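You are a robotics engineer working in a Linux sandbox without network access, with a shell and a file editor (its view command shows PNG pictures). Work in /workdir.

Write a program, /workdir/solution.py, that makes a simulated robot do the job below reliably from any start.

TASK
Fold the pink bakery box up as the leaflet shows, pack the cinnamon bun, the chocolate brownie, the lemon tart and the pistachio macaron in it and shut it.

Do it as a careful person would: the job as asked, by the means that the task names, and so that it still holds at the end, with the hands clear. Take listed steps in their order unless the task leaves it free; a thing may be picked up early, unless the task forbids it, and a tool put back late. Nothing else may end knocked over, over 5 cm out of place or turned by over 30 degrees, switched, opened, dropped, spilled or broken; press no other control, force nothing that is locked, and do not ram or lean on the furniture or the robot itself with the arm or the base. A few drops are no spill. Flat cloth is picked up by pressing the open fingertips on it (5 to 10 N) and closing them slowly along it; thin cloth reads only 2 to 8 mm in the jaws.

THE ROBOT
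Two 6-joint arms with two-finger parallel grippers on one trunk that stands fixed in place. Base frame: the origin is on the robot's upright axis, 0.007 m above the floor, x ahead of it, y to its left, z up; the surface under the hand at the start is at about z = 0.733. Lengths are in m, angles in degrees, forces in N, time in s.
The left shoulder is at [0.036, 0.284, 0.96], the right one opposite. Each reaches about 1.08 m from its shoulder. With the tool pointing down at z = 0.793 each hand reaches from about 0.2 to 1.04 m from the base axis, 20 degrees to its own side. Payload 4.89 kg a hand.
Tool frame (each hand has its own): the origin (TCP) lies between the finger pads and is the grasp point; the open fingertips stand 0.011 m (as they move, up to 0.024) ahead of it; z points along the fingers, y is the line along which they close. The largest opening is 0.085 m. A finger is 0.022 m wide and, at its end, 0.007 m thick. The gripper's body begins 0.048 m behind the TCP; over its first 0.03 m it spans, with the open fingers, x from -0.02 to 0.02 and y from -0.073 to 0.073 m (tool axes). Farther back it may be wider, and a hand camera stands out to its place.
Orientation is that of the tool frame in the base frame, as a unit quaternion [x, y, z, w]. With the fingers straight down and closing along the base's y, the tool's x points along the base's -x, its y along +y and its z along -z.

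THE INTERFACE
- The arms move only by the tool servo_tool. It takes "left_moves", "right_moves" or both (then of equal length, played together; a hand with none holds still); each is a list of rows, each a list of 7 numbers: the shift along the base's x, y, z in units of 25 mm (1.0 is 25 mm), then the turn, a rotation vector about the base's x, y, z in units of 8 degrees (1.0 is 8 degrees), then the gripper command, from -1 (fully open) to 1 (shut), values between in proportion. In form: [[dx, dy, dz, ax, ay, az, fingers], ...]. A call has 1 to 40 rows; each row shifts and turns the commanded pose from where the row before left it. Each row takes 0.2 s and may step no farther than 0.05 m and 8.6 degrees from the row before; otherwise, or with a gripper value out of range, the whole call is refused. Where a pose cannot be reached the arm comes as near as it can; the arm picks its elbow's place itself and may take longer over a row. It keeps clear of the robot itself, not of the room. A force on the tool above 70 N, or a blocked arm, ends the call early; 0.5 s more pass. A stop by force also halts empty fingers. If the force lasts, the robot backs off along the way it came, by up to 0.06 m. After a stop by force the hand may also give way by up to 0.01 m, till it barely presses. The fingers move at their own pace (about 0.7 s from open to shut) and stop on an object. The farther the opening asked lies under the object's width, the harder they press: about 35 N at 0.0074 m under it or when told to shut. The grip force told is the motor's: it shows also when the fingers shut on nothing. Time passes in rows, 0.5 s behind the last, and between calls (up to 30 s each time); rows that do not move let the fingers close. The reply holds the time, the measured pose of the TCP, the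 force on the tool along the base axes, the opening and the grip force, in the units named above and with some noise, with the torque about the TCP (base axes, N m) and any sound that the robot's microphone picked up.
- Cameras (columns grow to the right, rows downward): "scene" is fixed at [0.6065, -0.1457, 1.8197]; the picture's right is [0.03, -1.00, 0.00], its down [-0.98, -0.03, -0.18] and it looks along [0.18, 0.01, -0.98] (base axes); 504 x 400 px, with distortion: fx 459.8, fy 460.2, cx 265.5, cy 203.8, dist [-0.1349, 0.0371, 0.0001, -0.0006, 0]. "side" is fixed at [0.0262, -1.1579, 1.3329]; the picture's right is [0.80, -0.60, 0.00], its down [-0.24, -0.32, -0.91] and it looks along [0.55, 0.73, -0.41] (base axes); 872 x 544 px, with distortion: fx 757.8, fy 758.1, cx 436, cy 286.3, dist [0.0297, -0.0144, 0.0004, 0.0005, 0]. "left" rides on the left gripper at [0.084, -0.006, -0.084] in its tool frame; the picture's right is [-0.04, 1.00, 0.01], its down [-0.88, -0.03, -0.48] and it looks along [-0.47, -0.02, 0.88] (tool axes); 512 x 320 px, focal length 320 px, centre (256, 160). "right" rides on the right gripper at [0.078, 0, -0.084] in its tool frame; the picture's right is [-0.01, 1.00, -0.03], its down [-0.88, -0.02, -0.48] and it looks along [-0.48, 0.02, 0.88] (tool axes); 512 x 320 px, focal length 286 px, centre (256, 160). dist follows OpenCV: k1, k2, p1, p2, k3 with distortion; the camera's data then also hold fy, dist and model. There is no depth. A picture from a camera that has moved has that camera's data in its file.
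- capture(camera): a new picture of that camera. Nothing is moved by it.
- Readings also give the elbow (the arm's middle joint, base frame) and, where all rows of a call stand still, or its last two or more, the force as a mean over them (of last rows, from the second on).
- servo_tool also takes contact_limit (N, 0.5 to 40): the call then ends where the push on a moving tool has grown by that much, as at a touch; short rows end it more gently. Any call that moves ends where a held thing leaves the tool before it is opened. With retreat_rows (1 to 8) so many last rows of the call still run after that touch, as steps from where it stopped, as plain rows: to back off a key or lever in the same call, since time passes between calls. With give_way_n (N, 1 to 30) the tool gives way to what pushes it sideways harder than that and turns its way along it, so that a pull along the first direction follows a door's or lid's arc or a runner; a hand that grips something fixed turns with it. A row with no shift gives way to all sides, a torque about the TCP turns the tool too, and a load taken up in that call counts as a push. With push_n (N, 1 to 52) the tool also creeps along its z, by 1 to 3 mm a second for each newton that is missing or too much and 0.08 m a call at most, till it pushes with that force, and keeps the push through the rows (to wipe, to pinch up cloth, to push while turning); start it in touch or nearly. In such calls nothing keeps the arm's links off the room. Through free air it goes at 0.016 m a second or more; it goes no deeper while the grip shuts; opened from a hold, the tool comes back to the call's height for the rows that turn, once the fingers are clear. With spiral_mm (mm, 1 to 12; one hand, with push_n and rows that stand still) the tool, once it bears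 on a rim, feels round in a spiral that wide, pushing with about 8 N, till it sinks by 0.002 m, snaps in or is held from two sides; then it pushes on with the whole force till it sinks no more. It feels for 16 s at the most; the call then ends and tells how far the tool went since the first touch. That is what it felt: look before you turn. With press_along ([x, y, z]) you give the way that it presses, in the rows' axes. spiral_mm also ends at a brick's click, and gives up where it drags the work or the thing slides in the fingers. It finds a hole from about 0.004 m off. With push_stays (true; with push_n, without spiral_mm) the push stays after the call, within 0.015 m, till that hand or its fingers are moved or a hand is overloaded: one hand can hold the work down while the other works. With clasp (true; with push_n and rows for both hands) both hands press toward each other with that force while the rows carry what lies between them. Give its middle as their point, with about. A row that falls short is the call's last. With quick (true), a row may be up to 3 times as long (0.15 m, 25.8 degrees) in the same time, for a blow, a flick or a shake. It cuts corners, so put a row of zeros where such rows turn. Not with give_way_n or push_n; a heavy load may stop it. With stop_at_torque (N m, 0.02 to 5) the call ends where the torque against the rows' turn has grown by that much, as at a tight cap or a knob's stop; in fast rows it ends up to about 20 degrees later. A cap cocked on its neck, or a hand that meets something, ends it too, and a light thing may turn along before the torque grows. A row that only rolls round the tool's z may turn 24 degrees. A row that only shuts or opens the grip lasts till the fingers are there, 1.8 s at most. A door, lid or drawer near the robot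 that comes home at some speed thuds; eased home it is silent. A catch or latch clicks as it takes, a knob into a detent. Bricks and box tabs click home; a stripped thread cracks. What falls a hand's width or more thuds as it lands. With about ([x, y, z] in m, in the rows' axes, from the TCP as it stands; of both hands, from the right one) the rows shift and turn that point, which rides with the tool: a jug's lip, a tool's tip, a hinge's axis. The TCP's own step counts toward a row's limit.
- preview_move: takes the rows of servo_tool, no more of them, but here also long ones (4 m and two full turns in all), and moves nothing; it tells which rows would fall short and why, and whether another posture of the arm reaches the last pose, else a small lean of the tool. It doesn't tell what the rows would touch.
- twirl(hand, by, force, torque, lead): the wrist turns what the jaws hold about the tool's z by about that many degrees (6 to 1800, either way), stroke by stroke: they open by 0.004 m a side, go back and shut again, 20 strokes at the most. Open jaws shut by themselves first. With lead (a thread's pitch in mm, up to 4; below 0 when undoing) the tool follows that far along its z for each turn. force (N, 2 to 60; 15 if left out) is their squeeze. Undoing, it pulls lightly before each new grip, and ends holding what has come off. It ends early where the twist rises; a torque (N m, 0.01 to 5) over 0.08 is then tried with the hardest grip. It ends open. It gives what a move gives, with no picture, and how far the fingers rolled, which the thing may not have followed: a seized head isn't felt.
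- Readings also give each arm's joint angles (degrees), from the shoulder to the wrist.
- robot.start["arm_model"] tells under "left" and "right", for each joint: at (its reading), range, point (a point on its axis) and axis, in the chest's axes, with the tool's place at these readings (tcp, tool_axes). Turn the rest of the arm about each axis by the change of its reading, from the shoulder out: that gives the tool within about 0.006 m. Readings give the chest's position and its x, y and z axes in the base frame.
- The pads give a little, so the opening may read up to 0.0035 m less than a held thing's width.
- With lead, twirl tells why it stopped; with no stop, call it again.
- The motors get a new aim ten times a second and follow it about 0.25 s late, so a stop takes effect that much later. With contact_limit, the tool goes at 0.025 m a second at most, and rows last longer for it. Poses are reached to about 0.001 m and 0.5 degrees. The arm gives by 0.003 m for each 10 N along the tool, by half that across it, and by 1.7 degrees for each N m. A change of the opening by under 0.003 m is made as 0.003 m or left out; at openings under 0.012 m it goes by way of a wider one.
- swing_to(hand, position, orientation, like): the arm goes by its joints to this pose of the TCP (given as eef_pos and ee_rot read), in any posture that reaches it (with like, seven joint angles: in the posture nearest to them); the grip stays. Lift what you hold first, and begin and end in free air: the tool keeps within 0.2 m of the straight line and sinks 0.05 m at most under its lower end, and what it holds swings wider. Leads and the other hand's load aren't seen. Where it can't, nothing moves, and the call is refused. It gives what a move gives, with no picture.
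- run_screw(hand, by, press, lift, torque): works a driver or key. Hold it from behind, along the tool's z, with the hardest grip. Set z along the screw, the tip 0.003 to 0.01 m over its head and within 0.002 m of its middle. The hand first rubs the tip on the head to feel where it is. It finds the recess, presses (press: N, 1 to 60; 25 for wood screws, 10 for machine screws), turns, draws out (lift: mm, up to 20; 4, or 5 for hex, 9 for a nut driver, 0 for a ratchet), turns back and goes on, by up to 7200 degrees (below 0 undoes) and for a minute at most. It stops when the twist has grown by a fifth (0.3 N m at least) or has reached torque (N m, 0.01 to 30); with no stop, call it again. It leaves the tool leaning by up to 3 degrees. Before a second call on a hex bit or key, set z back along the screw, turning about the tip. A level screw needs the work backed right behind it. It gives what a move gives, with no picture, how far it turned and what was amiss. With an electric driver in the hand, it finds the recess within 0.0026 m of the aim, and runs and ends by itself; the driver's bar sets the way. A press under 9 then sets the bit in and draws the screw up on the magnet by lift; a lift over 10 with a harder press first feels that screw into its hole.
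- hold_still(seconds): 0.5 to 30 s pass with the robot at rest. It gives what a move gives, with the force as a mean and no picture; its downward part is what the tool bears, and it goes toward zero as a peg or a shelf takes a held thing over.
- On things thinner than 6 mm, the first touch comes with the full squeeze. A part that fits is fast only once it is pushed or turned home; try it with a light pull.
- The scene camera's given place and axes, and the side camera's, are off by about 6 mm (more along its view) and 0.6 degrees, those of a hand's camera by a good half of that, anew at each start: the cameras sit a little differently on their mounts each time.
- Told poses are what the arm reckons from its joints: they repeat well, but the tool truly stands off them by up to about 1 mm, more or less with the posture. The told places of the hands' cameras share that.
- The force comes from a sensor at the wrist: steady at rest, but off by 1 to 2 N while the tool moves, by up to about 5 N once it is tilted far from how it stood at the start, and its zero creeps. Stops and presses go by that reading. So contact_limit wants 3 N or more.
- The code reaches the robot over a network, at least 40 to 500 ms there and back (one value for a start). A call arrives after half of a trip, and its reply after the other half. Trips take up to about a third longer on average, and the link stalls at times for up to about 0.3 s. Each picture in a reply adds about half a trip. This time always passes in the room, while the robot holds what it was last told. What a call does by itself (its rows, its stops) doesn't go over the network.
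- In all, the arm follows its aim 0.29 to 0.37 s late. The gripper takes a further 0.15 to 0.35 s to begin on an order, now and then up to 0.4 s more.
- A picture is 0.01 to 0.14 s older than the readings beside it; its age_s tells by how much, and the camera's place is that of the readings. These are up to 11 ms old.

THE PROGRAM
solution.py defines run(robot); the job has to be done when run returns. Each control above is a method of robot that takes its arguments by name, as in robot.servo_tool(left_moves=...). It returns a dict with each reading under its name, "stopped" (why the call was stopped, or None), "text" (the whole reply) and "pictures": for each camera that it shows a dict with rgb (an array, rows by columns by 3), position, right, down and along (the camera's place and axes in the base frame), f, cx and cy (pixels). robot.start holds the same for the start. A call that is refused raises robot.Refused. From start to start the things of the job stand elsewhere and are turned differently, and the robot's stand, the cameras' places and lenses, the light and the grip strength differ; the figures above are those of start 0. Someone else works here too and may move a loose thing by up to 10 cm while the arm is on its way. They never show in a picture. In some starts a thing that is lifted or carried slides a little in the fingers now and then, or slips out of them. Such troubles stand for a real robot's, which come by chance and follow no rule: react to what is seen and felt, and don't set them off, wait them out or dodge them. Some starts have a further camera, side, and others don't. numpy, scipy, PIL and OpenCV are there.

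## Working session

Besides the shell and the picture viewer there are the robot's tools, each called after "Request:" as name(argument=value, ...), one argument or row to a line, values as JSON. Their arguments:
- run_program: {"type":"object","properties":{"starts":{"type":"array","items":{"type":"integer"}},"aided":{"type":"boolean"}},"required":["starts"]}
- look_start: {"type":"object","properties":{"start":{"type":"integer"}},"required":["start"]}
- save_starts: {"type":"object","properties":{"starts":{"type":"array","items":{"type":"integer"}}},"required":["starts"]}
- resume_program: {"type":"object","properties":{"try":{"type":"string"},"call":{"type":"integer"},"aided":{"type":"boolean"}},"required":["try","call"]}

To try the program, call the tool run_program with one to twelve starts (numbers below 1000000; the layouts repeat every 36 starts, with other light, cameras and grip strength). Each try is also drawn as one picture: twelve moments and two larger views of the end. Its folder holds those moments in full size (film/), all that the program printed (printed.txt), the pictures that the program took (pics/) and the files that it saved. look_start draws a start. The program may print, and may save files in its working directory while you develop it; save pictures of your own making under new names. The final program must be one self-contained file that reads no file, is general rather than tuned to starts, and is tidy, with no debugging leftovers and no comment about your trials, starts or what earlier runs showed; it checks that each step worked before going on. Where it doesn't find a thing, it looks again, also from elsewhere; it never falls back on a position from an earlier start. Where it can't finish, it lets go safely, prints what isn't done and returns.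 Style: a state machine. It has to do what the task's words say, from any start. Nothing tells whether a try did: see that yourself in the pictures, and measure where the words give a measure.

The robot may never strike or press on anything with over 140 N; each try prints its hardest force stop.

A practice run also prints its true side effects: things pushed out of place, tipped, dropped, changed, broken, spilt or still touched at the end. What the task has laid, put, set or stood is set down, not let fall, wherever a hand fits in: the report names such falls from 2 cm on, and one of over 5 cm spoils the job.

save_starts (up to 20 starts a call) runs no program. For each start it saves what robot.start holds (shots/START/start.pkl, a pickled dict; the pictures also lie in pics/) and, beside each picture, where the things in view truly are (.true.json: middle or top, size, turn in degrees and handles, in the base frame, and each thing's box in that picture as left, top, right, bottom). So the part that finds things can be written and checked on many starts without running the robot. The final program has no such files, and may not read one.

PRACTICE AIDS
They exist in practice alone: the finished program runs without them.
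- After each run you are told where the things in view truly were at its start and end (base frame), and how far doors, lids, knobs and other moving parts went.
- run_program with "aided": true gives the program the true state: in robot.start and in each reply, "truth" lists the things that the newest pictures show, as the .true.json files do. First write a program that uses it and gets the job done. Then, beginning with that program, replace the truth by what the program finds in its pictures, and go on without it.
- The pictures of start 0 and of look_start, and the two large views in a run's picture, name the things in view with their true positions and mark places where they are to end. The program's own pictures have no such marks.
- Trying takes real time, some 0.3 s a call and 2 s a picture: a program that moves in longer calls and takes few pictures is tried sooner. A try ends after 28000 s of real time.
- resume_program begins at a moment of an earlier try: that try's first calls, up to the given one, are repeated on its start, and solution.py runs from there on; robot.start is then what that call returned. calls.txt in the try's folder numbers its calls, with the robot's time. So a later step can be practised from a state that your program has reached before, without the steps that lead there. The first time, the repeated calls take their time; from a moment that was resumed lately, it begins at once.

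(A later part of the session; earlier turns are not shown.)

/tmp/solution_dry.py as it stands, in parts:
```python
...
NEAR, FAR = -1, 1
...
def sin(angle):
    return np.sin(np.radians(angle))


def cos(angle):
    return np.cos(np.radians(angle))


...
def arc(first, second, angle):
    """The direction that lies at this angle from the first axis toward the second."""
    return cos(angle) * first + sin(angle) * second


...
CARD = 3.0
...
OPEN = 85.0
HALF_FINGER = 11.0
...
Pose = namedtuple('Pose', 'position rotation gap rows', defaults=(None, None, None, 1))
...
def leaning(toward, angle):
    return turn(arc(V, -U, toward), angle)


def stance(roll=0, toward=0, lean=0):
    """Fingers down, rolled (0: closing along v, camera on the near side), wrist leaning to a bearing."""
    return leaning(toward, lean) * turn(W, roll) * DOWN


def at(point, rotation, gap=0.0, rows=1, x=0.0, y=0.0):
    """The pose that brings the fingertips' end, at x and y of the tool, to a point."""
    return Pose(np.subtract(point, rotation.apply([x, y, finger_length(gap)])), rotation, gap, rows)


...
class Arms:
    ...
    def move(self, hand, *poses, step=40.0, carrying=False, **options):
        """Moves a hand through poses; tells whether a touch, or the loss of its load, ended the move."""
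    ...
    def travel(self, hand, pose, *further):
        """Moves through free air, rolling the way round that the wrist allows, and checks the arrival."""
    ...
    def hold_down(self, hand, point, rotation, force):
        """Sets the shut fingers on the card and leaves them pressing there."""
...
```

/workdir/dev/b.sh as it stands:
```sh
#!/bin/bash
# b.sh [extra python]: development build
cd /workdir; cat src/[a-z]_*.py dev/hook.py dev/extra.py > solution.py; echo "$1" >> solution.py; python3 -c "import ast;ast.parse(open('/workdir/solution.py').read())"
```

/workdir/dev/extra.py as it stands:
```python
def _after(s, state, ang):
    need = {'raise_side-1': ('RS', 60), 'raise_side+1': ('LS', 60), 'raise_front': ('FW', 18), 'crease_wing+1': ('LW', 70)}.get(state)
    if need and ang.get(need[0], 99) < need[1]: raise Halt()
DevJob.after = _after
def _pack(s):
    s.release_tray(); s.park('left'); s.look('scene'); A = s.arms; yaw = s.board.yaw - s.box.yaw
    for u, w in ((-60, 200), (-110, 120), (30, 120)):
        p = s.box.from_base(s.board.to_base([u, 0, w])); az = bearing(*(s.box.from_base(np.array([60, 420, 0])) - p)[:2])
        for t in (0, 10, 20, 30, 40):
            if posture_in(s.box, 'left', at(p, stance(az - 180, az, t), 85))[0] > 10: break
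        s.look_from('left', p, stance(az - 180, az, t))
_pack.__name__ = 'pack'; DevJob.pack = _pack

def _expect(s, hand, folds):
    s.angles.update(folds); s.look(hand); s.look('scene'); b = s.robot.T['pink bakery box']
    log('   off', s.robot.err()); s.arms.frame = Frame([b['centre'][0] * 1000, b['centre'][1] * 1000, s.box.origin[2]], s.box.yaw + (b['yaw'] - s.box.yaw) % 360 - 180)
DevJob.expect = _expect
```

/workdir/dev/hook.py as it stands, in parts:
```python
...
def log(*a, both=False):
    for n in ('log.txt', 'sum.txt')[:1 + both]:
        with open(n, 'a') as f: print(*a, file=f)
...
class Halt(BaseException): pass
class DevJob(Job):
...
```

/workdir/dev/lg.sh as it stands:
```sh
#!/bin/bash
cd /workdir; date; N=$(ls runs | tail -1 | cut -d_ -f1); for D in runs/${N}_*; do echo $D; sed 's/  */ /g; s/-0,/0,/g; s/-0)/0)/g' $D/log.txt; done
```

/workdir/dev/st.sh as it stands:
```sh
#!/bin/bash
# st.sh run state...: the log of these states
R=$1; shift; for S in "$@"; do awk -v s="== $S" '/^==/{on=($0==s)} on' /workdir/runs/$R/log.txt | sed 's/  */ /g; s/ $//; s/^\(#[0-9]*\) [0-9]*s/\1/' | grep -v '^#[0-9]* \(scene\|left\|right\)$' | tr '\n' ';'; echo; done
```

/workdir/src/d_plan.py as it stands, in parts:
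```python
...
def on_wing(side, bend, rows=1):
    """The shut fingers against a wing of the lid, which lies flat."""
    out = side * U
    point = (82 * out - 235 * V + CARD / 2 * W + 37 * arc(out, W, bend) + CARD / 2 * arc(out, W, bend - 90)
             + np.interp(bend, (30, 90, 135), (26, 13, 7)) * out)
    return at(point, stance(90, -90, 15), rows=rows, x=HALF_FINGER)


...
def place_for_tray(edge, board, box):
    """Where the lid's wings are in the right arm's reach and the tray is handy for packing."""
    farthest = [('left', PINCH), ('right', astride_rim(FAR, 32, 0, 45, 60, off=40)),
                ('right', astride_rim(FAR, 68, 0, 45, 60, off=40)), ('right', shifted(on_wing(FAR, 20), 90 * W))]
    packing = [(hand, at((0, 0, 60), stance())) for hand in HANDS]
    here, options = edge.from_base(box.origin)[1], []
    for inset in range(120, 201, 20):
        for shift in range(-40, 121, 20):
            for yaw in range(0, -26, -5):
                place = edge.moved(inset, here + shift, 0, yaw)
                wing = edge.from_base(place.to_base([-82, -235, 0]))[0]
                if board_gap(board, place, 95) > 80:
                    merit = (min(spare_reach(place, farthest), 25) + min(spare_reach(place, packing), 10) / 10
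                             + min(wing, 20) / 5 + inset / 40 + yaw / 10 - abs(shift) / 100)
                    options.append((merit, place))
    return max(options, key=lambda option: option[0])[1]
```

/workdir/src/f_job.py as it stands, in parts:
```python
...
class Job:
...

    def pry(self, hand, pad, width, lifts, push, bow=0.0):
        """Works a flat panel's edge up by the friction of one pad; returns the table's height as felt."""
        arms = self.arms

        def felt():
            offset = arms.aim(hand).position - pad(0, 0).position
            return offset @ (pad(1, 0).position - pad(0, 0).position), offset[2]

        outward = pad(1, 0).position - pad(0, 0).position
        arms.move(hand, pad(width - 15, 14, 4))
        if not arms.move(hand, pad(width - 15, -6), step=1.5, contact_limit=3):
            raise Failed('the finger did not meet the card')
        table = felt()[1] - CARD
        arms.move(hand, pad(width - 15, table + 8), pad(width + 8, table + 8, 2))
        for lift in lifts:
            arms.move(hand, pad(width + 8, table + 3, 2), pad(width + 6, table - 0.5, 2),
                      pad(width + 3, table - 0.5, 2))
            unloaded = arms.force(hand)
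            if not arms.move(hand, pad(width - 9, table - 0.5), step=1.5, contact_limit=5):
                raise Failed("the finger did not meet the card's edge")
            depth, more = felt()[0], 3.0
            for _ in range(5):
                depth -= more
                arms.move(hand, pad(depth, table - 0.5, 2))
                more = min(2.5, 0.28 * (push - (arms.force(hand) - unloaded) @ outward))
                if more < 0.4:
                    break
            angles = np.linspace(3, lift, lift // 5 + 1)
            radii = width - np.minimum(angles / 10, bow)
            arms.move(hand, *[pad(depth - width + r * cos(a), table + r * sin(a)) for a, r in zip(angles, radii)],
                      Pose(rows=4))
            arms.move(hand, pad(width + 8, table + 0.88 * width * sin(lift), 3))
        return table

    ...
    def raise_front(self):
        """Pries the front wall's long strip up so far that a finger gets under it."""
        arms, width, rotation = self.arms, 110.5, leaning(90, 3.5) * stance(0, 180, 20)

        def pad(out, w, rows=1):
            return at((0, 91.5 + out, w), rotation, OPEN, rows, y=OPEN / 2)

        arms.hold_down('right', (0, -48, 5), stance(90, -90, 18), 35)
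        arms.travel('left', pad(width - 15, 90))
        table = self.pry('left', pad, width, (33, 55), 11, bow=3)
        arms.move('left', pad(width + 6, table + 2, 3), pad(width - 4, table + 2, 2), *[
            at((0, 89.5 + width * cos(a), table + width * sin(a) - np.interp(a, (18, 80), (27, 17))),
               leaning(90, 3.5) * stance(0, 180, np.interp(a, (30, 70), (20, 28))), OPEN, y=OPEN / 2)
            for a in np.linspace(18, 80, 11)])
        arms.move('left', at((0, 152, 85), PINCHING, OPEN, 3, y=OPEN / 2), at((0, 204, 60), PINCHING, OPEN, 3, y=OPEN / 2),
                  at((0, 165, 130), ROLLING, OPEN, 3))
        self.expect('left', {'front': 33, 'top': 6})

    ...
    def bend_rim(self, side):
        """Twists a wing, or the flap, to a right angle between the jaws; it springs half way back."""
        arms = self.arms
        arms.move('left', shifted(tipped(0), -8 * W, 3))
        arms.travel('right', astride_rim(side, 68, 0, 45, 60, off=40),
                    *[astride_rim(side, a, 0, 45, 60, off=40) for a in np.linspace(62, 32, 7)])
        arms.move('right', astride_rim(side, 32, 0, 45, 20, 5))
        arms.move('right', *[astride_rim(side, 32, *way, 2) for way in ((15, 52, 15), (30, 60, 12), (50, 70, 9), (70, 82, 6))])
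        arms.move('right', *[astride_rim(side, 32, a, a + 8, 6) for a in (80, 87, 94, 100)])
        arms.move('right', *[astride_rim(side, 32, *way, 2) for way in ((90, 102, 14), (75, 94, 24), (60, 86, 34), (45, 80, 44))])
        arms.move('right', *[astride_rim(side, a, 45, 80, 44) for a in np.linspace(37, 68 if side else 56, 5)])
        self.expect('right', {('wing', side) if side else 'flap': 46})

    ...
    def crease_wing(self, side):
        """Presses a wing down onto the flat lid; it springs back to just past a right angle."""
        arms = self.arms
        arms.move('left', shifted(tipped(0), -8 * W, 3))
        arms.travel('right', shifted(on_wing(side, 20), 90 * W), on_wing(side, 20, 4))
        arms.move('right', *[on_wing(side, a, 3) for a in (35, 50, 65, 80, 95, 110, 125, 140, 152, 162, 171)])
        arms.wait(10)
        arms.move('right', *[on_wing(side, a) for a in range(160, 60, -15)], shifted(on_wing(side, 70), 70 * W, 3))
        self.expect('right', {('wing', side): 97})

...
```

View /workdir/v/a.png

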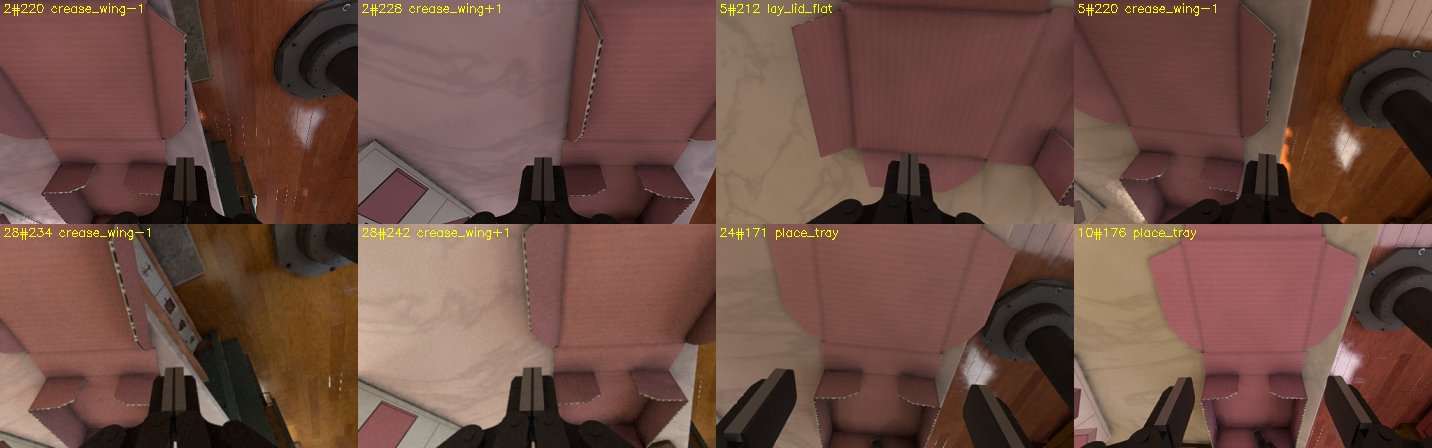

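```bash
cd /workdir; python3 - <<'E'
s=open('src/d_plan.py').read()
a=s.index("    point = (82 * out - 235 * V")
b=s.index("    return at(point, stance(90, -90, 15), rows=rows, x=HALF_FINGER)")
s=s[:a]+'''    rim = 82 * out - 235 * V + CARD / 2 * W + 46 * arc(out, W, bend) + CARD / 2 * arc(out, W, bend - 90)
    point = (rim - np.interp(bend, (60, 110), (13, 9)) * arc(out, W, max(bend, 90))
             + np.interp(bend, (25, 35, 90, 135), (22, 13, 13, 7)) * out)
'''+s[b:]
s=s.replace("on_wing(FAR, 20)","on_wing(FAR, 25)")
open('src/d_plan.py','w').write(s)
s=open('src/f_job.py').read()
s=s.replace("on_wing(side, 20","on_wing(side, 25")
s=s.replace("for a in (80, 87, 94, 100)])","for a in np.linspace(80, 110 if side else 100, 5)])")
open('src/f_job.py','w').write(s)
E
dev/b.sh "RESUME=('038_start24',172)
def raise_back(self, radius):
        arms, under = self.arms, behind_lid(17, radius + 6, 4)
        arms.travel('right', at((0, -radius - 190, 170), under.rotation))
        arms.move('left', *[tipped(a) for a in np.linspace(0, 26, 9)])
        arms.move('right', shifted(under, -70 * V, 4), under)
        arms.move('left', *[tipped(a) for a in np.linspace(23, 0, 8)])
        cam = 'side' if 'side' in pickle.load(open('/workdir/shots/24/start.pkl','rb'))['pictures'] else 'scene'
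        self.look(cam)
        for part in np.array_split(np.linspace(25, 105, 14), 4):
            arms.move('right', *[behind_lid(a, radius + np.interp(a, (17, 50), (6, 0))) for a in part]); self.look(cam); log(arms.reading['right_joint angles'])
        for part in ((95,85,75),(65,55),(45,35)):
            arms.move('right', *[behind_lid(a, radius) for a in part]); self.look(cam)
        raise Halt()
DevJob.raise_back = raise_back"
```

```text
(no output)
```

Request:
resume_program(
  try="038_start24",
  call=172,
  aided=true,
)

```text
start 24: the program ran to its end; ended at 440 s after 19 calls; force stops 0; side effects: bakebox front is still touched; bakebox inner is still touched; picture: runs/039_start24/film.png
truly, at the start (base frame, m): pink bakery box middle [0.782, -0.394, 0.736], turned 171.0 degrees; cinnamon bun middle [0.796, -0.068, 0.76], turned -71.0 degrees; pink bakery box inside top [0.781, -0.395, 0.737], turned 171.0 degrees; chocolate brownie middle [0.719, -0.12, 0.759], turned 82.0 degrees; lemon tart middle [0.827, -0.127, 0.756], turned 94.0 degrees; pistachio macaron middle [0.929, -0.094, 0.759], turned -114.0 degrees; pink bakery box right back ear middle [0.651, -0.491, 0.736], turned to 0.0 degrees (shut 90.0, open 0.0); pink bakery box right side middle [0.67, -0.375, 0.736], turned to 0.0 degrees (shut 90.0, open 0.0); walnut serving board middle [0.817, -0.103, 0.74], turned -92.0 degrees; pink bakery box right lid wing middle [0.642, -0.609, 0.736], turned to 0.0 degrees (shut 90.0, open 0.0); pink bakery box right front ear middle [0.689, -0.259, 0.736], turned to -0.0 degrees (shut 90.0, open 0.0); pink bakery box back wall middle [0.763, -0.51, 0.736], turned to -0.0 degrees (shut 90.0, open 0.0); pink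 bakery box lid middle [0.744, -0.622, 0.736], turned to 0.0 degrees (shut 90.0, open 0.0); pink bakery box inner wall middle [0.81, -0.218, 0.736], turned to -0.0 degrees (shut 90.0, open 0.0); pink bakery box front wall middle [0.801, -0.277, 0.736], turned to -0.0 degrees (shut 90.0, open 0.0); pink bakery box wall top middle [0.806, -0.247, 0.736], turned to -0.0 degrees (shut 90.0, open 0.0)
truly, at the end (base frame, m): pink bakery box middle [0.72, -0.345, 0.736], turned 170.0 degrees; cinnamon bun middle [0.796, -0.068, 0.76], turned -71.0 degrees; pink bakery box inside top [0.719, -0.346, 0.737], turned 170.0 degrees; chocolate brownie middle [0.719, -0.12, 0.759], turned 82.0 degrees; lemon tart middle [0.827, -0.127, 0.756], turned 94.0 degrees; pistachio macaron middle [0.929, -0.094, 0.759], turned -114.0 degrees; pink bakery box inner wall middle [0.735, -0.261, 0.764], turned to 99.7 degrees (shut 90.0, open 0.0); pink bakery box front wall middle [0.736, -0.254, 0.763], turned to 89.7 degrees (shut 90.0, open 0.0); pink bakery box wall top middle [0.735, -0.258, 0.789], turned to 80.7 degrees (shut 90.0, open 0.0); pink bakery box right front ear middle [0.679, -0.247, 0.763], turned to 89.6 degrees (shut 90.0, open 0.0); pink bakery box lid flap middle [0.664, -0.656, 0.833], turned to 1.3 degrees (shut 90.0, open 0.0); pink bakery box left front ear middle [0.792, -0.268, 0.763], turned to 89.6 degrees (shut 90.0, open 0.0); pink bakery box right side middle [0.634, -0.329, 0.763], turned to 88.8 degrees (shut 90.0, open 0.0); pink bakery box left side middle [0.805, -0.36, 0.763], turned to 89.2 degrees (shut 90.0, open 0.0); pink bakery box lid middle [0.681, -0.562, 0.782], turned to 22.9 degrees (shut 90.0, open 0.0); pink bakery box right lid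 wing middle [0.579, -0.547, 0.783], turned to 0.0 degrees (shut 90.0, open 0.0)
truly, parts that move: pink bakery box right back ear turns from 90 (shut) to 0 (open) degrees: 0 at the start, 0 to 157 on the way, 82.7 at the end; pink bakery box right side turns from 90 (shut) to 0 (open) degrees: 0 at the start, 0 to 133.2 on the way, 88.8 at the end; pink bakery box right lid wing turns from 90 (shut) to 0 (open) degrees: 0 at the start, 0 to 0 on the way, 0 at the end; pink bakery box right front ear turns from 90 (shut) to 0 (open) degrees: -0 at the start, -0.1 to 153.8 on the way, 89.6 at the end; pink bakery box back wall turns from 90 (shut) to 0 (open) degrees: -0 at the start, -0.9 to 2.7 on the way, -0 at the end; pink bakery box lid turns from 90 (shut) to 0 (open) degrees: 0 at the start, -1.5 to 69 on the way, 22.9 at the end; pink bakery box inner wall turns from 90 (shut) to 0 (open) degrees: -0 at the start, -1.6 to 111.4 on the way, 99.7 at the end; pink bakery box front wall turns from 90 (shut) to 0 (open) degrees: -0 at the start, -0.1 to 90.4 on the way, 89.7 at the end
```

```bash
cd /workdir; dev/lg.sh; python3 dev/pk.py a 4 0.7 $(ls runs | tail -1):raise_back+245
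```

```text
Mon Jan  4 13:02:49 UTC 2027
runs/039_start24
== raise_back+245
#173 417s R(0,-435,169) F(0,0,2) g0/33 
#174 420s L(0,96,17) F(-1,0,-1) g10/31 [0,10,40 0 26] 
#175 422s R(0,-339,64) F(0,1,1) g0/33 LID-2
#176 425s L(0,87,16) F(-1,0,1) g9/31 [1,-1,1 0 1] LID9
#177 425s side 
#178 427s R(0,-278,160) F(0,0,0) g0/31 [1,-1,2 0 1] LID21 FLAP2
#179 427s side 
[-45.8, 36.7, 0.0, 80.4, 82.4, 51.5, -138.2]
#180 429s R(0,-193,220) F(0,0,1) g0/31 [1,0,2 0 1] LID48
#181 429s side [1,-1,2 0 1] 
[-37.1, 26.1, 0.0, 86.0, 91.5, 55.1, -123.5]
#182 431s R(0,-117,239) F(0,0,1) g0/31 [1,0,2 0 1] LID69
#183 431s side 
[-27.5, 21.7, 0.0, 88.3, 100.3, 61.7, -109.9]
#184 432s R(0,-38,232) F(0,0,1) g0/33 [1,0,0 0 0] 
#185 432s side 
[-19.8, 21.7, 0.0, 90.0, 106.8, 62.3, -101.0]
#186 435s R(0,-165,230) F(0,1,1) g0/33 [1,-1,0 0 0] 
#187 435s side 
#188 437s R(0,-241,191) F(0,1,1) g0/32 LID23
#189 437s side 
#190 439s R(1,-300,131) F(0,1,1) g0/33 
#191 439s side 
raise_back+245#172 [1,-1,0 0 0] LID23
```

View /workdir/v/a.png

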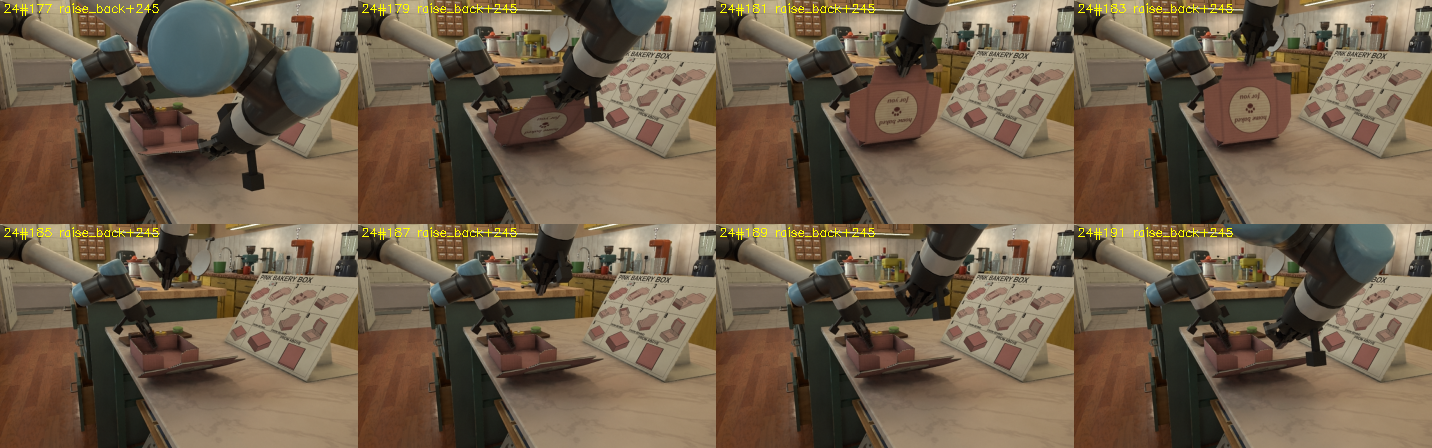

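```bash
cd /workdir; for s in 5 21 10 24; do dev/st.sh 038_start$s raise_front | sed 's/ g85//g; s/L(-*[01],/(/g' | cut -c130-900; done; dev/st.sh 038_start2 raise_side+1 | sed 's/ g85//g'; for s in 2 5 10 21 24 28; do grep -A30 '^== raise_side' runs/038_start$s/log.txt | grep -o '[RL]S[0-9]*' | head -16 | tr '\n' ' '; echo; done
```

```text
163,9) F(2,2,2)/1;#114 (160,9) F(1,2,1)/1 STOP;#115 (159,9) F(-2,7,2)/1;#116 (159,9) F(-3,12,2)/2 [1,-1,1 0 0];#117 (137,67) F(1,5,0)/1 FW17 WT18 IW14;#118 (167,61) F(1,0,0)/0 FW1 WT2 IW-1;#119 (163,9) F(2,2,2)/1;#120 (159,9) F(1,1,1)/1 STOP;#121 (159,9) F(2,7,3)/1;#122 (159,9) F(0,11,4)/2;#123 (158,9) F(0,12,4)/1;#124 (158,9) F(0,14,4)/2;#125 (104,96) F(1,2,0)/1 [1,-2,1 0 0] FW42 WT23 IW11;#126 (167,88) F(2,-1,0)/0 FW15 WT8 IW0;#127 (66,99) F(1,2,-1)/0 FW70 WT16 IW6;#128 (164,128) F(2,0,-1)/0 [1,-1,1 0 0] FW32 WT9 IW1; off [1,-1,1 0 0];raise_front#108 [0,0,1 0 0] FW32 WT9;
62,8) F(1,1,3)/0;#124 (160,7) F(0,0,2)/0 STOP;#125 (160,8) F(0,6,4)/0;#126 (160,8) F(0,10,4)/0;#127 (160,8) F(0,10,4)/0;#128 (160,8) F(2,11,4)/0;#129 (134,65) F(0,0,0)/0 WT5 IW-2;#130 (168,60) F(0,0,0)/0;#131 (163,8) F(0,2,4)/0;#132 (161,8) F(-1,0,4)/0 STOP;#133 (160,8) F(0,5,7)/0;#134 (160,8) F(0,10,5)/0;#135 (160,7) F(-2,12,6)/0;#136 (106,94) F(0,2,0)/0 FW40 WT25 IW11;#137 (167,85) F(0,0,1)/0 FW15 WT10 IW0;#138 (66,97) F(0,2,2)/0 FW71 WT18 IW6;#139 (166,128) F(1,0,1)/0 FW32 WT11 IW1; off [0,0,2 0 0];raise_front#118 FW32 WT11;
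(163,8) F(1,2,2)/1;#123 (160,8) F(1,2,0)/1 STOP;#124 (159,8) F(1,8,2)/1;#125 (159,8) F(0,11,3)/1;#126 (159,8) F(3,11,3)/1 [0,-1,2 0 0];#127 (159,8) F(2,11,3)/1;#128 (158,8) F(0,13,3)/2;#129 (133,66) F(1,0,-1)/0 IW-2 WT3;#130 (168,60) F(1,0,-1)/0;#131 (164,8) F(1,1,2)/1;#132 (159,8) F(1,1,0)/1 STOP;#133 (158,7) F(-2,10,5)/1;#134 (158,8) F(-1,9,5)/1;#135 (158,7) F(-2,12,5)/2;#136 (105,94) F(1,3,0)/1 [0,-2,2 0 0] IW13 WT29 FW36;#137 (167,86) F(1,0,-1)/0 IW0 WT11 FW12;#138 (66,98) F(1,2,-2)/1 IW6 WT20 FW69;#139 (165,129) F(1,0,-1)/0 IW1 WT12 FW31; off [0,-2,2 0 0];raise_front#117 WT12 FW31;
8 (163,7) F(-1,2,2)/2;#119 (159,7) F(-1,3,0)/2 STOP;#120 (159,7) F(-3,8,2)/2;#121 (159,7) F(-4,10,3)/1;#122 (159,7) F(-4,13,3)/2 [1,-1,0 0 0];#123 (134,64) F(-1,0,-1)/0 IW-2 WT3;#124 (167,59) F(-1,0,-1)/0;#125 (164,7) F(-1,3,4)/2;#126 (159,7) F(0,1,2)/2 STOP;#127 (158,7) F(-3,8,5)/2;#128 (158,7) F(-4,11,4)/2;#129 (158,7) F(-4,14,5)/2;#130 (105,93) F(-1,3,1)/2 IW13 FW36 WT28;#131 (167,84) F(-1,0,0)/0 IW0 FW12 WT10;#132 (67,96) F(-1,2,-1)/1 IW6 FW68 WT20;#133 (165,127) F(-1,0,-1)/0 IW1 FW31 WT12; off [1,-1,0 0 0];raise_front#113 FW31 WT12;
== raise_side+1;#51 R(83,-29,93) F(0,-1,0)/0 [0,0,1 0 0];#52 R(83,45,17) F(0,-1,0)/0;#53 R(83,45,11) F(0,-2,2)/1 STOP;#54 R(105,45,16) F(0,-1,0)/0;#55 R(102,45,8) F(1,-1,3)/2;#56 R(98,45,8) F(3,-2,2)/2 STOP;#57 R(98,45,8) F(11,-2,2)/2;#58 R(98,45,8) F(12,-2,1)/2;#59 R(97,45,9) F(16,-3,0)/2;#60 R(93,44,27) F(14,-3,0)/2 [0,0,1 -1 0] LS21;#61 R(105,46,25) F(0,-1,0)/0 LS6;#62 R(101,46,9) F(2,-1,3)/1;#63 R(97,46,9) F(2,0,1)/1 STOP;#64 R(97,46,9) F(9,0,3)/2;#65 R(97,46,8) F(16,0,2)/2;#66 R(82,45,42) F(7,0,1)/2 LS46;#67 R(104,46,37) F(0,-1,0)/0 LS21;#68 R(44,-4,48) F(4,1,-1)/2 [-1,-1,1 -1 0] LS91;#69 R(15,-4,38) F(6,-1,2)/3 LS135;#70 LBE-2 LFE-2;#71 R(68,-4,91)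 F(0,-1,0)/0 LS80; off [-1,-1,1 -1 0];raise_side+1#50 LS80;
RS21 RS5 RS47 RS21 RS90 RS133 RS80 RS80 LS21 LS6 LS46 LS21 LS91 LS135 LS80 LS80 
RS17 RS2 RS43 RS18 RS88 RS134 RS80 RS80 LS20 LS5 LS46 LS20 LS91 LS135 LS81 LS81 
RS18 RS3 RS45 RS19 RS88 RS133 RS79 RS79 LS21 LS6 LS46 LS21 LS90 LS135 LS80 LS80 
RS18 RS3 RS45 RS20 RS88 RS134 RS80 RS80 LS20 LS5 LS46 LS20 LS88 LS135 LS80 LS80 
RS21 RS5 RS47 RS21 RS88 RS133 RS79 RS79 LS20 LS5 LS46 LS20 LS90 LS135 LS81 LS81 
RS21 RS6 RS47 RS21 RS89 RS133 RS79 RS79 LS20 LS5 LS46 LS21 LS90 LS135 LS80 LS80 
```

```bash
cd /workdir; cat > dev/x1.py <<'E'
RESUME=('038_start2',111)
def raise_front(self):
        arms, width, rotation = self.arms, 110.5, leaning(90, 3.5) * stance(0, 180, 20)
        def pad(out, w, rows=1):
            return at((0, 91.5 + out, w), rotation, OPEN, rows, y=OPEN / 2)
        arms.travel('left', pad(width - 15, 90))
        table = self.pry('left', pad, width, (33,), 11, bow=3); log('table', table)
        arms.move('left', pad(width + 6, table + 2, 3), pad(width - 4, table + 2, 2))
        for a in np.linspace(18, 80, 11)[:6]:
            arms.move('left', at((0, 89.5 + width * cos(a), table + width * sin(a) - np.interp(a, (18, 80), (27, 17))),
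               leaning(90, 3.5) * stance(0, 180, np.interp(a, (30, 70), (20, 28))), OPEN, y=OPEN / 2))
        raise Halt()
DevJob.raise_front = raise_front
E
dev/b.sh "$(cat dev/x1.py)"
```

```text
(no output)
```

Request:
resume_program(
  try="038_start2",
  call=111,
  aided=true,
)

```text
start 2: the program ran to its end; ended at 310 s after 17 calls; force stops 0; side effects: bakebox is still touched; picture: runs/040_start2/film.png
truly, at the start (base frame, m): pink bakery box middle [0.803, -0.132, 0.732], turned -157.0 degrees; cinnamon bun middle [0.731, 0.122, 0.755], turned 11.0 degrees; pink bakery box inside top [0.804, -0.133, 0.733], turned -157.0 degrees; chocolate brownie middle [0.799, 0.188, 0.754], turned 69.0 degrees; lemon tart middle [0.864, 0.175, 0.753], turned -107.0 degrees; pistachio macaron middle [0.938, 0.202, 0.754], turned -80.0 degrees; pink bakery box right front ear middle [0.653, -0.068, 0.732], turned to -0.0 degrees (shut 90.0, open 0.0); pink bakery box right side middle [0.699, -0.176, 0.732], turned to 0.0 degrees (shut 90.0, open 0.0); pink bakery box right back ear middle [0.745, -0.284, 0.732], turned to 0.0 degrees (shut 90.0, open 0.0); walnut serving board middle [0.832, 0.181, 0.736], turned -78.0 degrees; pink bakery box inner wall middle [0.734, 0.032, 0.732], turned to -0.0 degrees (shut 90.0, open 0.0); pink bakery box front wall middle [0.757, -0.023, 0.732], turned to -0.0 degrees (shut 90.0, open 0.0); pink bakery box wall top middle [0.745, 0.005, 0.732], turned to -0.0 degrees (shut 90.0, open 0.0); pink bakery box back wall middle [0.85, -0.24, 0.732], turned to -0.0 degrees (shut 90.0, open 0.0); pink bakery box right lid wing middle [0.801, -0.388, 0.732], turned to 0.0 degrees (shut 90.0,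 open 0.0)
truly, at the end (base frame, m): pink bakery box middle [0.763, -0.179, 0.732], turned -158.0 degrees; cinnamon bun middle [0.731, 0.122, 0.755], turned 11.0 degrees; pink bakery box inside top [0.764, -0.181, 0.733], turned -158.0 degrees; chocolate brownie middle [0.799, 0.188, 0.754], turned 69.0 degrees; lemon tart middle [0.864, 0.175, 0.753], turned -107.0 degrees; pistachio macaron middle [0.938, 0.202, 0.754], turned -80.0 degrees; pink bakery box left back ear middle [0.854, -0.239, 0.763], turned to 86.3 degrees (shut 90.0, open 0.0); pink bakery box back wall middle [0.808, -0.289, 0.732], turned to 0.0 degrees (shut 90.0, open 0.0); pink bakery box right back ear middle [0.739, -0.286, 0.763], turned to 86.7 degrees (shut 90.0, open 0.0); pink bakery box front wall middle [0.718, -0.07, 0.732], turned to 0.5 degrees (shut 90.0, open 0.0); pink bakery box right front ear middle [0.671, -0.119, 0.763], turned to 85.7 degrees (shut 90.0, open 0.0); pink bakery box wall top middle [0.707, -0.042, 0.733], turned to 5.3 degrees (shut 90.0, open 0.0); pink bakery box left front ear middle [0.786, -0.072, 0.763], turned to 84.6 degrees (shut 90.0, open 0.0); pink bakery box inner wall middle [0.696, -0.016, 0.739], turned to 8.2 degrees (shut 90.0, open 0.0); pink bakery box left side middle [0.847, -0.145, 0.758], turned to 80.9 degrees (shut 90.0, open 0.0); pink bakery box right side middle [0.679, -0.214, 0.758], turned to 80.1 degrees (shut 90.0, open 0.0)
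truly, parts that move: pink bakery box right front ear turns from 90 (shut) to 0 (open) degrees: -0 at the start, -0.1 to 156.2 on the way, 85.7 at the end; pink bakery box right side turns from 90 (shut) to 0 (open) degrees: 0 at the start, 0 to 134 on the way, 80.1 at the end; pink bakery box right back ear turns from 90 (shut) to 0 (open) degrees: 0 at the start, 0 to 157.9 on the way, 86.7 at the end; pink bakery box inner wall turns from 90 (shut) to 0 (open) degrees: -0 at the start, -1.6 to 27.4 on the way, 8.2 at the end; pink bakery box front wall turns from 90 (shut) to 0 (open) degrees: -0 at the start, -0 to 0.5 on the way, 0.5 at the end; pink bakery box wall top turns from 90 (shut) to 0 (open) degrees: -0 at the start, -0.3 to 23.1 on the way, 5.3 at the end; pink bakery box back wall turns from 90 (shut) to 0 (open) degrees: -0 at the start, -0.2 to -0 on the way, 0 at the end; pink bakery box right lid wing turns from 90 (shut) to 0 (open) degrees: 0 at the start, 0 to 0 on the way, 0 at the end
```

```bash
cd /workdir; dev/lg.sh
```

```text
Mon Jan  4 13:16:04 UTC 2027
runs/040_start2
== raise_front
#112 284s L(0,145,92) F(0,-1,1) g85/0 
#113 286s L(0,144,17) F(1,-1,1) g85/0 
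#114 288s L(0,145,10) F(0,1,1) g85/0 STOP 
#115 290s L(0,168,14) F(0,-1,0) g85/0 
#116 292s L(1,163,7) F(-1,0,1) g85/0 
#117 294s L(1,159,7) F(0,2,2) g85/1 STOP 
#118 296s L(1,159,7) F(2,7,4) g85/1 
#119 297s L(1,159,7) F(2,11,5) g85/1 
#120 300s L(-1,135,66) F(1,1,0) g85/0 IW-2 WT2
#121 302s L(-1,168,60) F(0,-1,0) g85/0 
table 4.303982716588589
#122 304s L(-1,158,8) F(-1,10,1) g85/1 
#123 305s L(0,158,12) F(-1,18,2) g85/1 [1,-2,1 0 0] IW1 WT4
#124 306s L(0,154,26) F(-2,17,4) g85/1 IW9 WT12
#125 307s L(0,147,39) F(-1,14,6) g85/0 IW17 WT19
#126 308s L(0,138,49) F(1,7,3) g85/0 IW27 WT23
#127 309s L(0,128,58) F(0,0,0) g85/0 IW8 WT5
#128 310s L(0,120,68) F(0,0,1) g85/0 
raise_front#111 [1,-2,1 0 0] IW8 WT5
```

```bash
cd /workdir; python3 - <<'E'
s=open('src/f_job.py').read()
s=s.replace("def pry(self, hand, pad, width, lifts, push, bow=0.0):","def pry(self, hand, pad, width, lifts, push):")
s=s.replace("""            angles = np.linspace(3, lift, lift // 5 + 1)
            radii = width - np.minimum(angles / 10, bow)
            arms.move(hand, *[pad(depth - width + r * cos(a), table + r * sin(a)) for a, r in zip(angles, radii)],
                      Pose(rows=4))
""","""            arms.move(hand, *[pad(depth + width * (cos(a) - 1), table + width * sin(a))
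                              for a in np.linspace(3, lift, lift // 5 + 1)], Pose(rows=4))
""")
a=s.index("        arms, width, rotation = self.arms, 110.5")
b=s.index("        arms.move('left', at((0, 152, 85)")
s=s[:a]+'''        arms = self.arms

        def pad(out, w, rows=1, lean=20):
            return at((0, 148.5 + out, w), leaning(90, 3.5) * stance(0, 180, lean), OPEN, rows, y=OPEN / 2)

        arms.hold_down('right', (0, -48, 5), stance(90, -90, 18), 35)
        arms.travel('left', pad(38, 90))
        table = self.pry('left', pad, 53.5, (38, 58), 13)
        arms.move('left', pad(60, table + 2, 3), pad(50, table + 2, 2), *[
            pad(110.5 * cos(a) - 59, table + 110.5 * sin(a) - 17, lean=np.interp(a, (30, 70), (20, 28)))
            for a in np.linspace(12, 80, 13)])
'''+s[b:]
open('src/f_job.py','w').write(s)
E
dev/b.sh "RESUME=('038_start2',111); UNTIL='place_tray'"
```

```text
(no output)
```

Request:
resume_program(
  try="038_start2",
  call=111,
  aided=true,
)

```text
start 2: the program ran to its end; ended at 415 s after 52 calls; force stops 0; side effects: bakebox front is still touched; bakebox inner is still touched; picture: runs/041_start2/film.png
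truly, at the start (base frame, m): pink bakery box middle [0.803, -0.132, 0.732], turned -157.0 degrees; cinnamon bun middle [0.731, 0.122, 0.755], turned 11.0 degrees; pink bakery box inside top [0.804, -0.133, 0.733], turned -157.0 degrees; chocolate brownie middle [0.799, 0.188, 0.754], turned 69.0 degrees; lemon tart middle [0.864, 0.175, 0.753], turned -107.0 degrees; pistachio macaron middle [0.938, 0.202, 0.754], turned -80.0 degrees; pink bakery box right front ear middle [0.653, -0.068, 0.732], turned to -0.0 degrees (shut 90.0, open 0.0); pink bakery box right side middle [0.699, -0.176, 0.732], turned to 0.0 degrees (shut 90.0, open 0.0); pink bakery box right back ear middle [0.745, -0.284, 0.732], turned to 0.0 degrees (shut 90.0, open 0.0); walnut serving board middle [0.832, 0.181, 0.736], turned -78.0 degrees; pink bakery box inner wall middle [0.734, 0.032, 0.732], turned to -0.0 degrees (shut 90.0, open 0.0); pink bakery box front wall middle [0.757, -0.023, 0.732], turned to -0.0 degrees (shut 90.0, open 0.0); pink bakery box wall top middle [0.745, 0.005, 0.732], turned to -0.0 degrees (shut 90.0, open 0.0); pink bakery box back wall middle [0.85, -0.24, 0.732], turned to -0.0 degrees (shut 90.0, open 0.0); pink bakery box right lid wing middle [0.801, -0.388, 0.732], turned to 0.0 degrees (shut 90.0, open 0.0)
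truly, at the end (base frame, m): pink bakery box middle [0.763, -0.18, 0.732], turned -158.0 degrees; cinnamon bun middle [0.731, 0.122, 0.755], turned 11.0 degrees; pink bakery box inside top [0.764, -0.182, 0.734], turned -158.0 degrees; chocolate brownie middle [0.799, 0.188, 0.754], turned 69.0 degrees; lemon tart middle [0.864, 0.175, 0.753], turned -107.0 degrees; pistachio macaron middle [0.938, 0.202, 0.754], turned -80.0 degrees; pink bakery box inner wall middle [0.732, -0.101, 0.761], turned to 110.4 degrees (shut 90.0, open 0.0); pink bakery box front wall middle [0.729, -0.095, 0.759], turned to 90.0 degrees (shut 90.0, open 0.0); pink bakery box wall top middle [0.73, -0.098, 0.786], turned to 69.7 degrees (shut 90.0, open 0.0); pink bakery box right front ear middle [0.678, -0.119, 0.758], turned to 89.6 degrees (shut 90.0, open 0.0); pink bakery box left front ear middle [0.783, -0.077, 0.758], turned to 89.6 degrees (shut 90.0, open 0.0); pink bakery box right side middle [0.683, -0.212, 0.759], turned to 91.6 degrees (shut 90.0, open 0.0); pink bakery box left side middle [0.843, -0.149, 0.759], turned to 91.6 degrees (shut 90.0, open 0.0); pink bakery box left back ear middle [0.849, -0.243, 0.759], turned to 86.4 degrees (shut 90.0, open 0.0); pink bakery box right back ear middle [0.743, -0.285, 0.759], turned to 86.7 degrees (shut 90.0, open 0.0); pink bakery box back wall middle [0.806, -0.29, 0.733], turned to -0.6 degrees (shut 90.0, open 0.0)
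truly, parts that move: pink bakery box right front ear turns from 90 (shut) to 0 (open) degrees: -0 at the start, -0 to 90 on the way, 89.6 at the end; pink bakery box right side turns from 90 (shut) to 0 (open) degrees: 0 at the start, 0 to 92 on the way, 91.6 at the end; pink bakery box right back ear turns from 90 (shut) to 0 (open) degrees: 0 at the start, 0 to 91.3 on the way, 86.7 at the end; pink bakery box inner wall turns from 90 (shut) to 0 (open) degrees: -0 at the start, -0 to 119.2 on the way, 110.4 at the end; pink bakery box front wall turns from 90 (shut) to 0 (open) degrees: -0 at the start, -0 to 90.5 on the way, 90 at the end; pink bakery box wall top turns from 90 (shut) to 0 (open) degrees: -0 at the start, -0.3 to 69.7 on the way, 69.7 at the end; pink bakery box back wall turns from 90 (shut) to 0 (open) degrees: -0 at the start, -0.8 to 0.3 on the way, -0.6 at the end; pink bakery box right lid wing turns from 90 (shut) to 0 (open) degrees: 0 at the start, 0 to 0 on the way, 0 at the end
```

```bash
cd /workdir; dev/lg.sh | tr '\n' ';'
```

```text
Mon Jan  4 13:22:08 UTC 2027;runs/041_start2;== raise_front;#112 284s L(0,144,92) F(0,1,1) g85/0 ;#113 286s L(0,145,16) F(1,-1,1) g85/0 ;#114 288s L(0,145,10) F(0,0,1) g85/0 STOP ;#115 290s L(0,168,14) F(0,0,0) g85/0 ;#116 292s L(0,163,7) F(-1,2,4) g85/0 ;#117 294s L(1,159,7) F(0,2,2) g85/1 STOP ;#118 296s L(1,159,7) F(2,7,4) g85/1 ;#119 297s L(1,159,6) F(0,13,5) g85/1 ;#120 298s L(0,158,6) F(2,15,6) g85/2 ;#121 301s L(0,146,40) F(0,12,5) g85/1 [1,-2,1 0 0] IW24 WT15;#122 303s L(-1,168,35) F(0,-1,0) g85/0 IW8 WT2;#123 305s L(0,164,7) F(0,2,5) g85/1 ;#124 308s L(1,158,7) F(0,2,2) g85/1 STOP ;#125 309s L(0,157,7) F(1,11,6) g85/1 ;#126 310s L(0,157,7) F(1,11,6) g85/1 ;#127 311s L(1,157,7) F(-1,14,7) g85/0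 ;#128 316s L(-1,128,52) F(-1,4,2) g85/1 IW43 FW6 WT17;#129 317s L(-1,167,46) F(1,-1,0) g85/0 IW19 FW0 WT4;#130 322s L(-1,67,98) F(2,2,2) g85/1 IW41 FW55 WT16;#131 324s L(-1,165,129) F(0,-1,-1) g85/0 IW20 FW24 WT5;#132 324s left ;#133 324s scene ; off [1,-2,1 0 0];raise_front#111 [0,0,1 0 0] IW20 FW24 WT5;== roll_front;#134 328s R(0,-44,101) F(0,-1,0) g0/31 [0,0,1 0 0] ;#135 330s R(0,-92,100) F(0,0,0) g80/0 ;#136 349s R(1,-93,43) F(0,-1,13) g62/3 RS91 FW14 LS91;#137 353s L(-1,222,47) F(1,0,0) g0/32 ;#138 355s L(-1,107,103) F(1,1,0) g0/31 [0,-1,1 0 0] RFE89 IW33 FW65 WT12 LFE89;#139 362s L(-2,61,29) F(-1,-4,4) g0/31 IW91 FW90 WT68;#140 371s ;#141 374s L(-1,90,124) F(0,-1,-1) g0/31 [0,0,1 0 0] IW53 FW51 WT39;#142 377s L(-1,104,37) F(0,-1,1) g85/0 ;#143 379s L(-2,57,64) F(0,2,0) g85/0 [0,-1,1 1 0] FW90;#144 381s L(0,70,56) F(2,1,0) g54/0 [1,-7,1 0 0] RBE91 FW83 LBE91;#145 383s L(-1,69,48) F(0,1,1) g50/1 IW63 WT46;#146 385s L(-1,70,40) F(1,0,1) g48/0 IW70 FW80 WT52;#147 387s L(-1,70,35) F(1,-5,4) g43/3 IW87 FW82 WT43;#148 389s L(-1,73,28) F(2,-5,4) g39/4 [0,-5,1 0 0] IW104 FW85 WT36;#149 391s L(-1,78,21) F(1,-2,3) g30/1 [-1,-4,1 0 0] RBE90 FW88 WT51 LBE89;#150 392s L(-1,83,17) F(1,-2,0) g20/1 [0,-3,1 0 0] IW112 FW90 WT56;#151 394s L(-1,87,15) F(0,-3,0) g11/1 [0,-2,1 0 0] RBE88 IW119 WT59 LBE87;#152 397s L(-1,87,15) F(1,-2,0) g9/17 [1,-1,1 0 0] ; stop: stopped in row 3 (right hand): the held thing left the tool; the commanded pose is now the measured one;#153 398s R(0,-92,73) F(0,-1,0) g61/0 STOP [0,-1,1 0 0] ;#154 399s R(0,-92,108) F(-1,0,0) g63/0 [0,-1,2 0 0] ;#155 403s R(64,95,66) F(-2,-1,4) g0/29 [0,-1,2 0 1] WT61;#156 404s R(64,95,65) F(-3,-1,12) g0/29 [0,-1,2 0 0] ;#157 406s R(64,95,65) F(-5,0,18) g0/29 [0,-1,1 0 0] ;#158 407s R(64,95,65) F(-6,1,25) g0/29 ;#159 408s R(64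,95,65) F(-9,2,33) g0/29 IW117 WT63;#160 410s R(65,95,64) F(-9,3,39) g0/29 IW112 WT68;#161 411s R(65,95,64) F(-11,4,46) g0/29 [0,-1,1 -1 0] ;#162 412s R(65,95,64) F(-13,4,54) g0/29 IW110 WT70;#163 415s R(20,-41,140) F(-1,-1,1) g0/29 [0,-1,2 0 0] ; FAILED the front wall's tabs have not clicked in;roll_front#133 [0,-1,2 0 0] RFE90 RS92 IW110 FW90 WT70 LS92 LFE90;
```

```bash
cd /workdir; for s in 2 5 10 21 24 28; do echo -n "$s: "; dev/st.sh 038_start$s roll_front | tr ';' '\n' | sed -n '6,$p' | sed 's/\[[^]]*\]//; s/[RL][BF]E[0-9]*//g; s/[RL]S[0-9]\+//g; s/^#[0-9]* //; s/^L([^)]*) F([^)]*) g\([0-9]*\)\/[0-9]*/g\1/; s/^R([^)]*) F(-*[0-9]*,-*[0-9]*,\(-*[0-9]*\)) g[0-9/]*/\1N/; s/ stop:.*//; s/  */ /g; s/ $//' | head -n -3 | tr '\n' ';'; echo; done
```

```text
2: g0 IW14 FW58 WT41;g0 IW53 FW89 WT98;#138;g0 IW30 FW51 WT58;g85;g85 FW90;g54 FW84;g49 IW34 WT72;g49 IW39 WT78;g44 IW52 WT77;g38 IW68 FW86 WT73;g30 IW76 FW88 WT79;g20 IW82 WT84;g16 IW97 WT74;g10 IW110 FW90 WT70;; the commanded pose is now the measured one;0N STOP;0N;4N;8N;15N;19N WT72;25N IW105 WT75;29N heard: click, click IW100 WT81;1N;
5: g0 FW78 BW3 WT14 IW4;g0 FW90 BW0 WT70 IW87;WT71;g0 FW50 WT41 IW50;g85;g85 FW90;g53 FW82 WT43;g50 FW80 WT51 IW62;g48 WT56 IW68;g45 FW82 WT44 IW86;g38 FW86 IW102;g30 FW88 WT53;g20 WT59 IW108;g10 FW90 WT62 IW117;g9;; the commanded pose is now the measured one;-1N STOP;-1N;4N;11N;17N;24N WT64;30N WT68 IW112;36N;44N WT70 IW110;47N heard: click, click WT95 IW86;0N;
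10: g0 BW3 IW4 WT17 FW76;g0 BW0 IW83 WT70 FW90;WT71;g0 IW49 WT41 FW51;g85;g85 FW90;g53 FW84;g49 IW59 WT50;g49 IW65 WT56 FW81;g44 IW75;; the commanded pose is now the measured one;g37 STOP IW91 WT52 FW86;g38 IW87 WT57;g30 IW93 WT63 FW88;g19 IW102 WT66;g10 IW112 WT68 FW90;g9;0N;5N;13N;19N;25N;34N;40N IW110 WT70;42N heard: click, click IW86 WT94;-1N;
21: g0 BW3 FW77 WT16 IW4;g0 BW0 FW90 WT70 IW86;#148;g0 FW51 WT40 IW50;g85;g85 FW90;g54 FW83;g49 WT50 IW61;g49 FW81 WT55 IW68;; the commanded pose is now the measured one;g44 STOP WT48 IW81;g44 FW83 IW84;g38 FW86 WT55 IW90;g30 FW88 WT61 IW95;g20 WT64 IW103;g10 FW90 WT66 IW113;g9;0N;6N;12N;19N;24N;29N WT68;34N;38N IW111;43N heard: click, click WT82 IW98;1N;
24: g0 BW3 IW4 FW76 WT17;g0 BW0 IW88 FW90 WT70;#142;g0 IW51 FW51 WT41;g85;g85 FW88;; the commanded pose is now the measured one;g54 STOP IW53 FW80 WT43;g54;g49 IW60 FW82 WT49;g49 IW67 FW80 WT54;g43 IW80 FW83 WT52;g37 IW86 FW86 WT59;g30 IW90 FW88 WT65;g20 IW98 WT68;g9 IW111 FW90;g9;0N;4N;12N;19N;26N;29N WT70;35N;41N IW108 WT73;46N heard: click, click IW100 WT81;0N;
28: g0 BW3 FW65 WT38 IW7;g0 BW0 FW88 WT71 IW86;#149;g0 FW49 WT41 IW50;g85;g85 FW89;g53 FW84;g50 FW83 WT50 IW60;g48 FW80 WT56 IW67;; the commanded pose is now the measured one;g44 STOP FW83 WT50 IW82;g44;g38 FW86 WT52 IW91;g30 FW88 WT61 IW94;g20 WT66 IW102;g10 FW90 WT68 IW111;g9;-1N;1N;6N;13N;18N;24N;29N;34N;40N WT70;41N heard: click, click WT95 IW86;-1N;
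```

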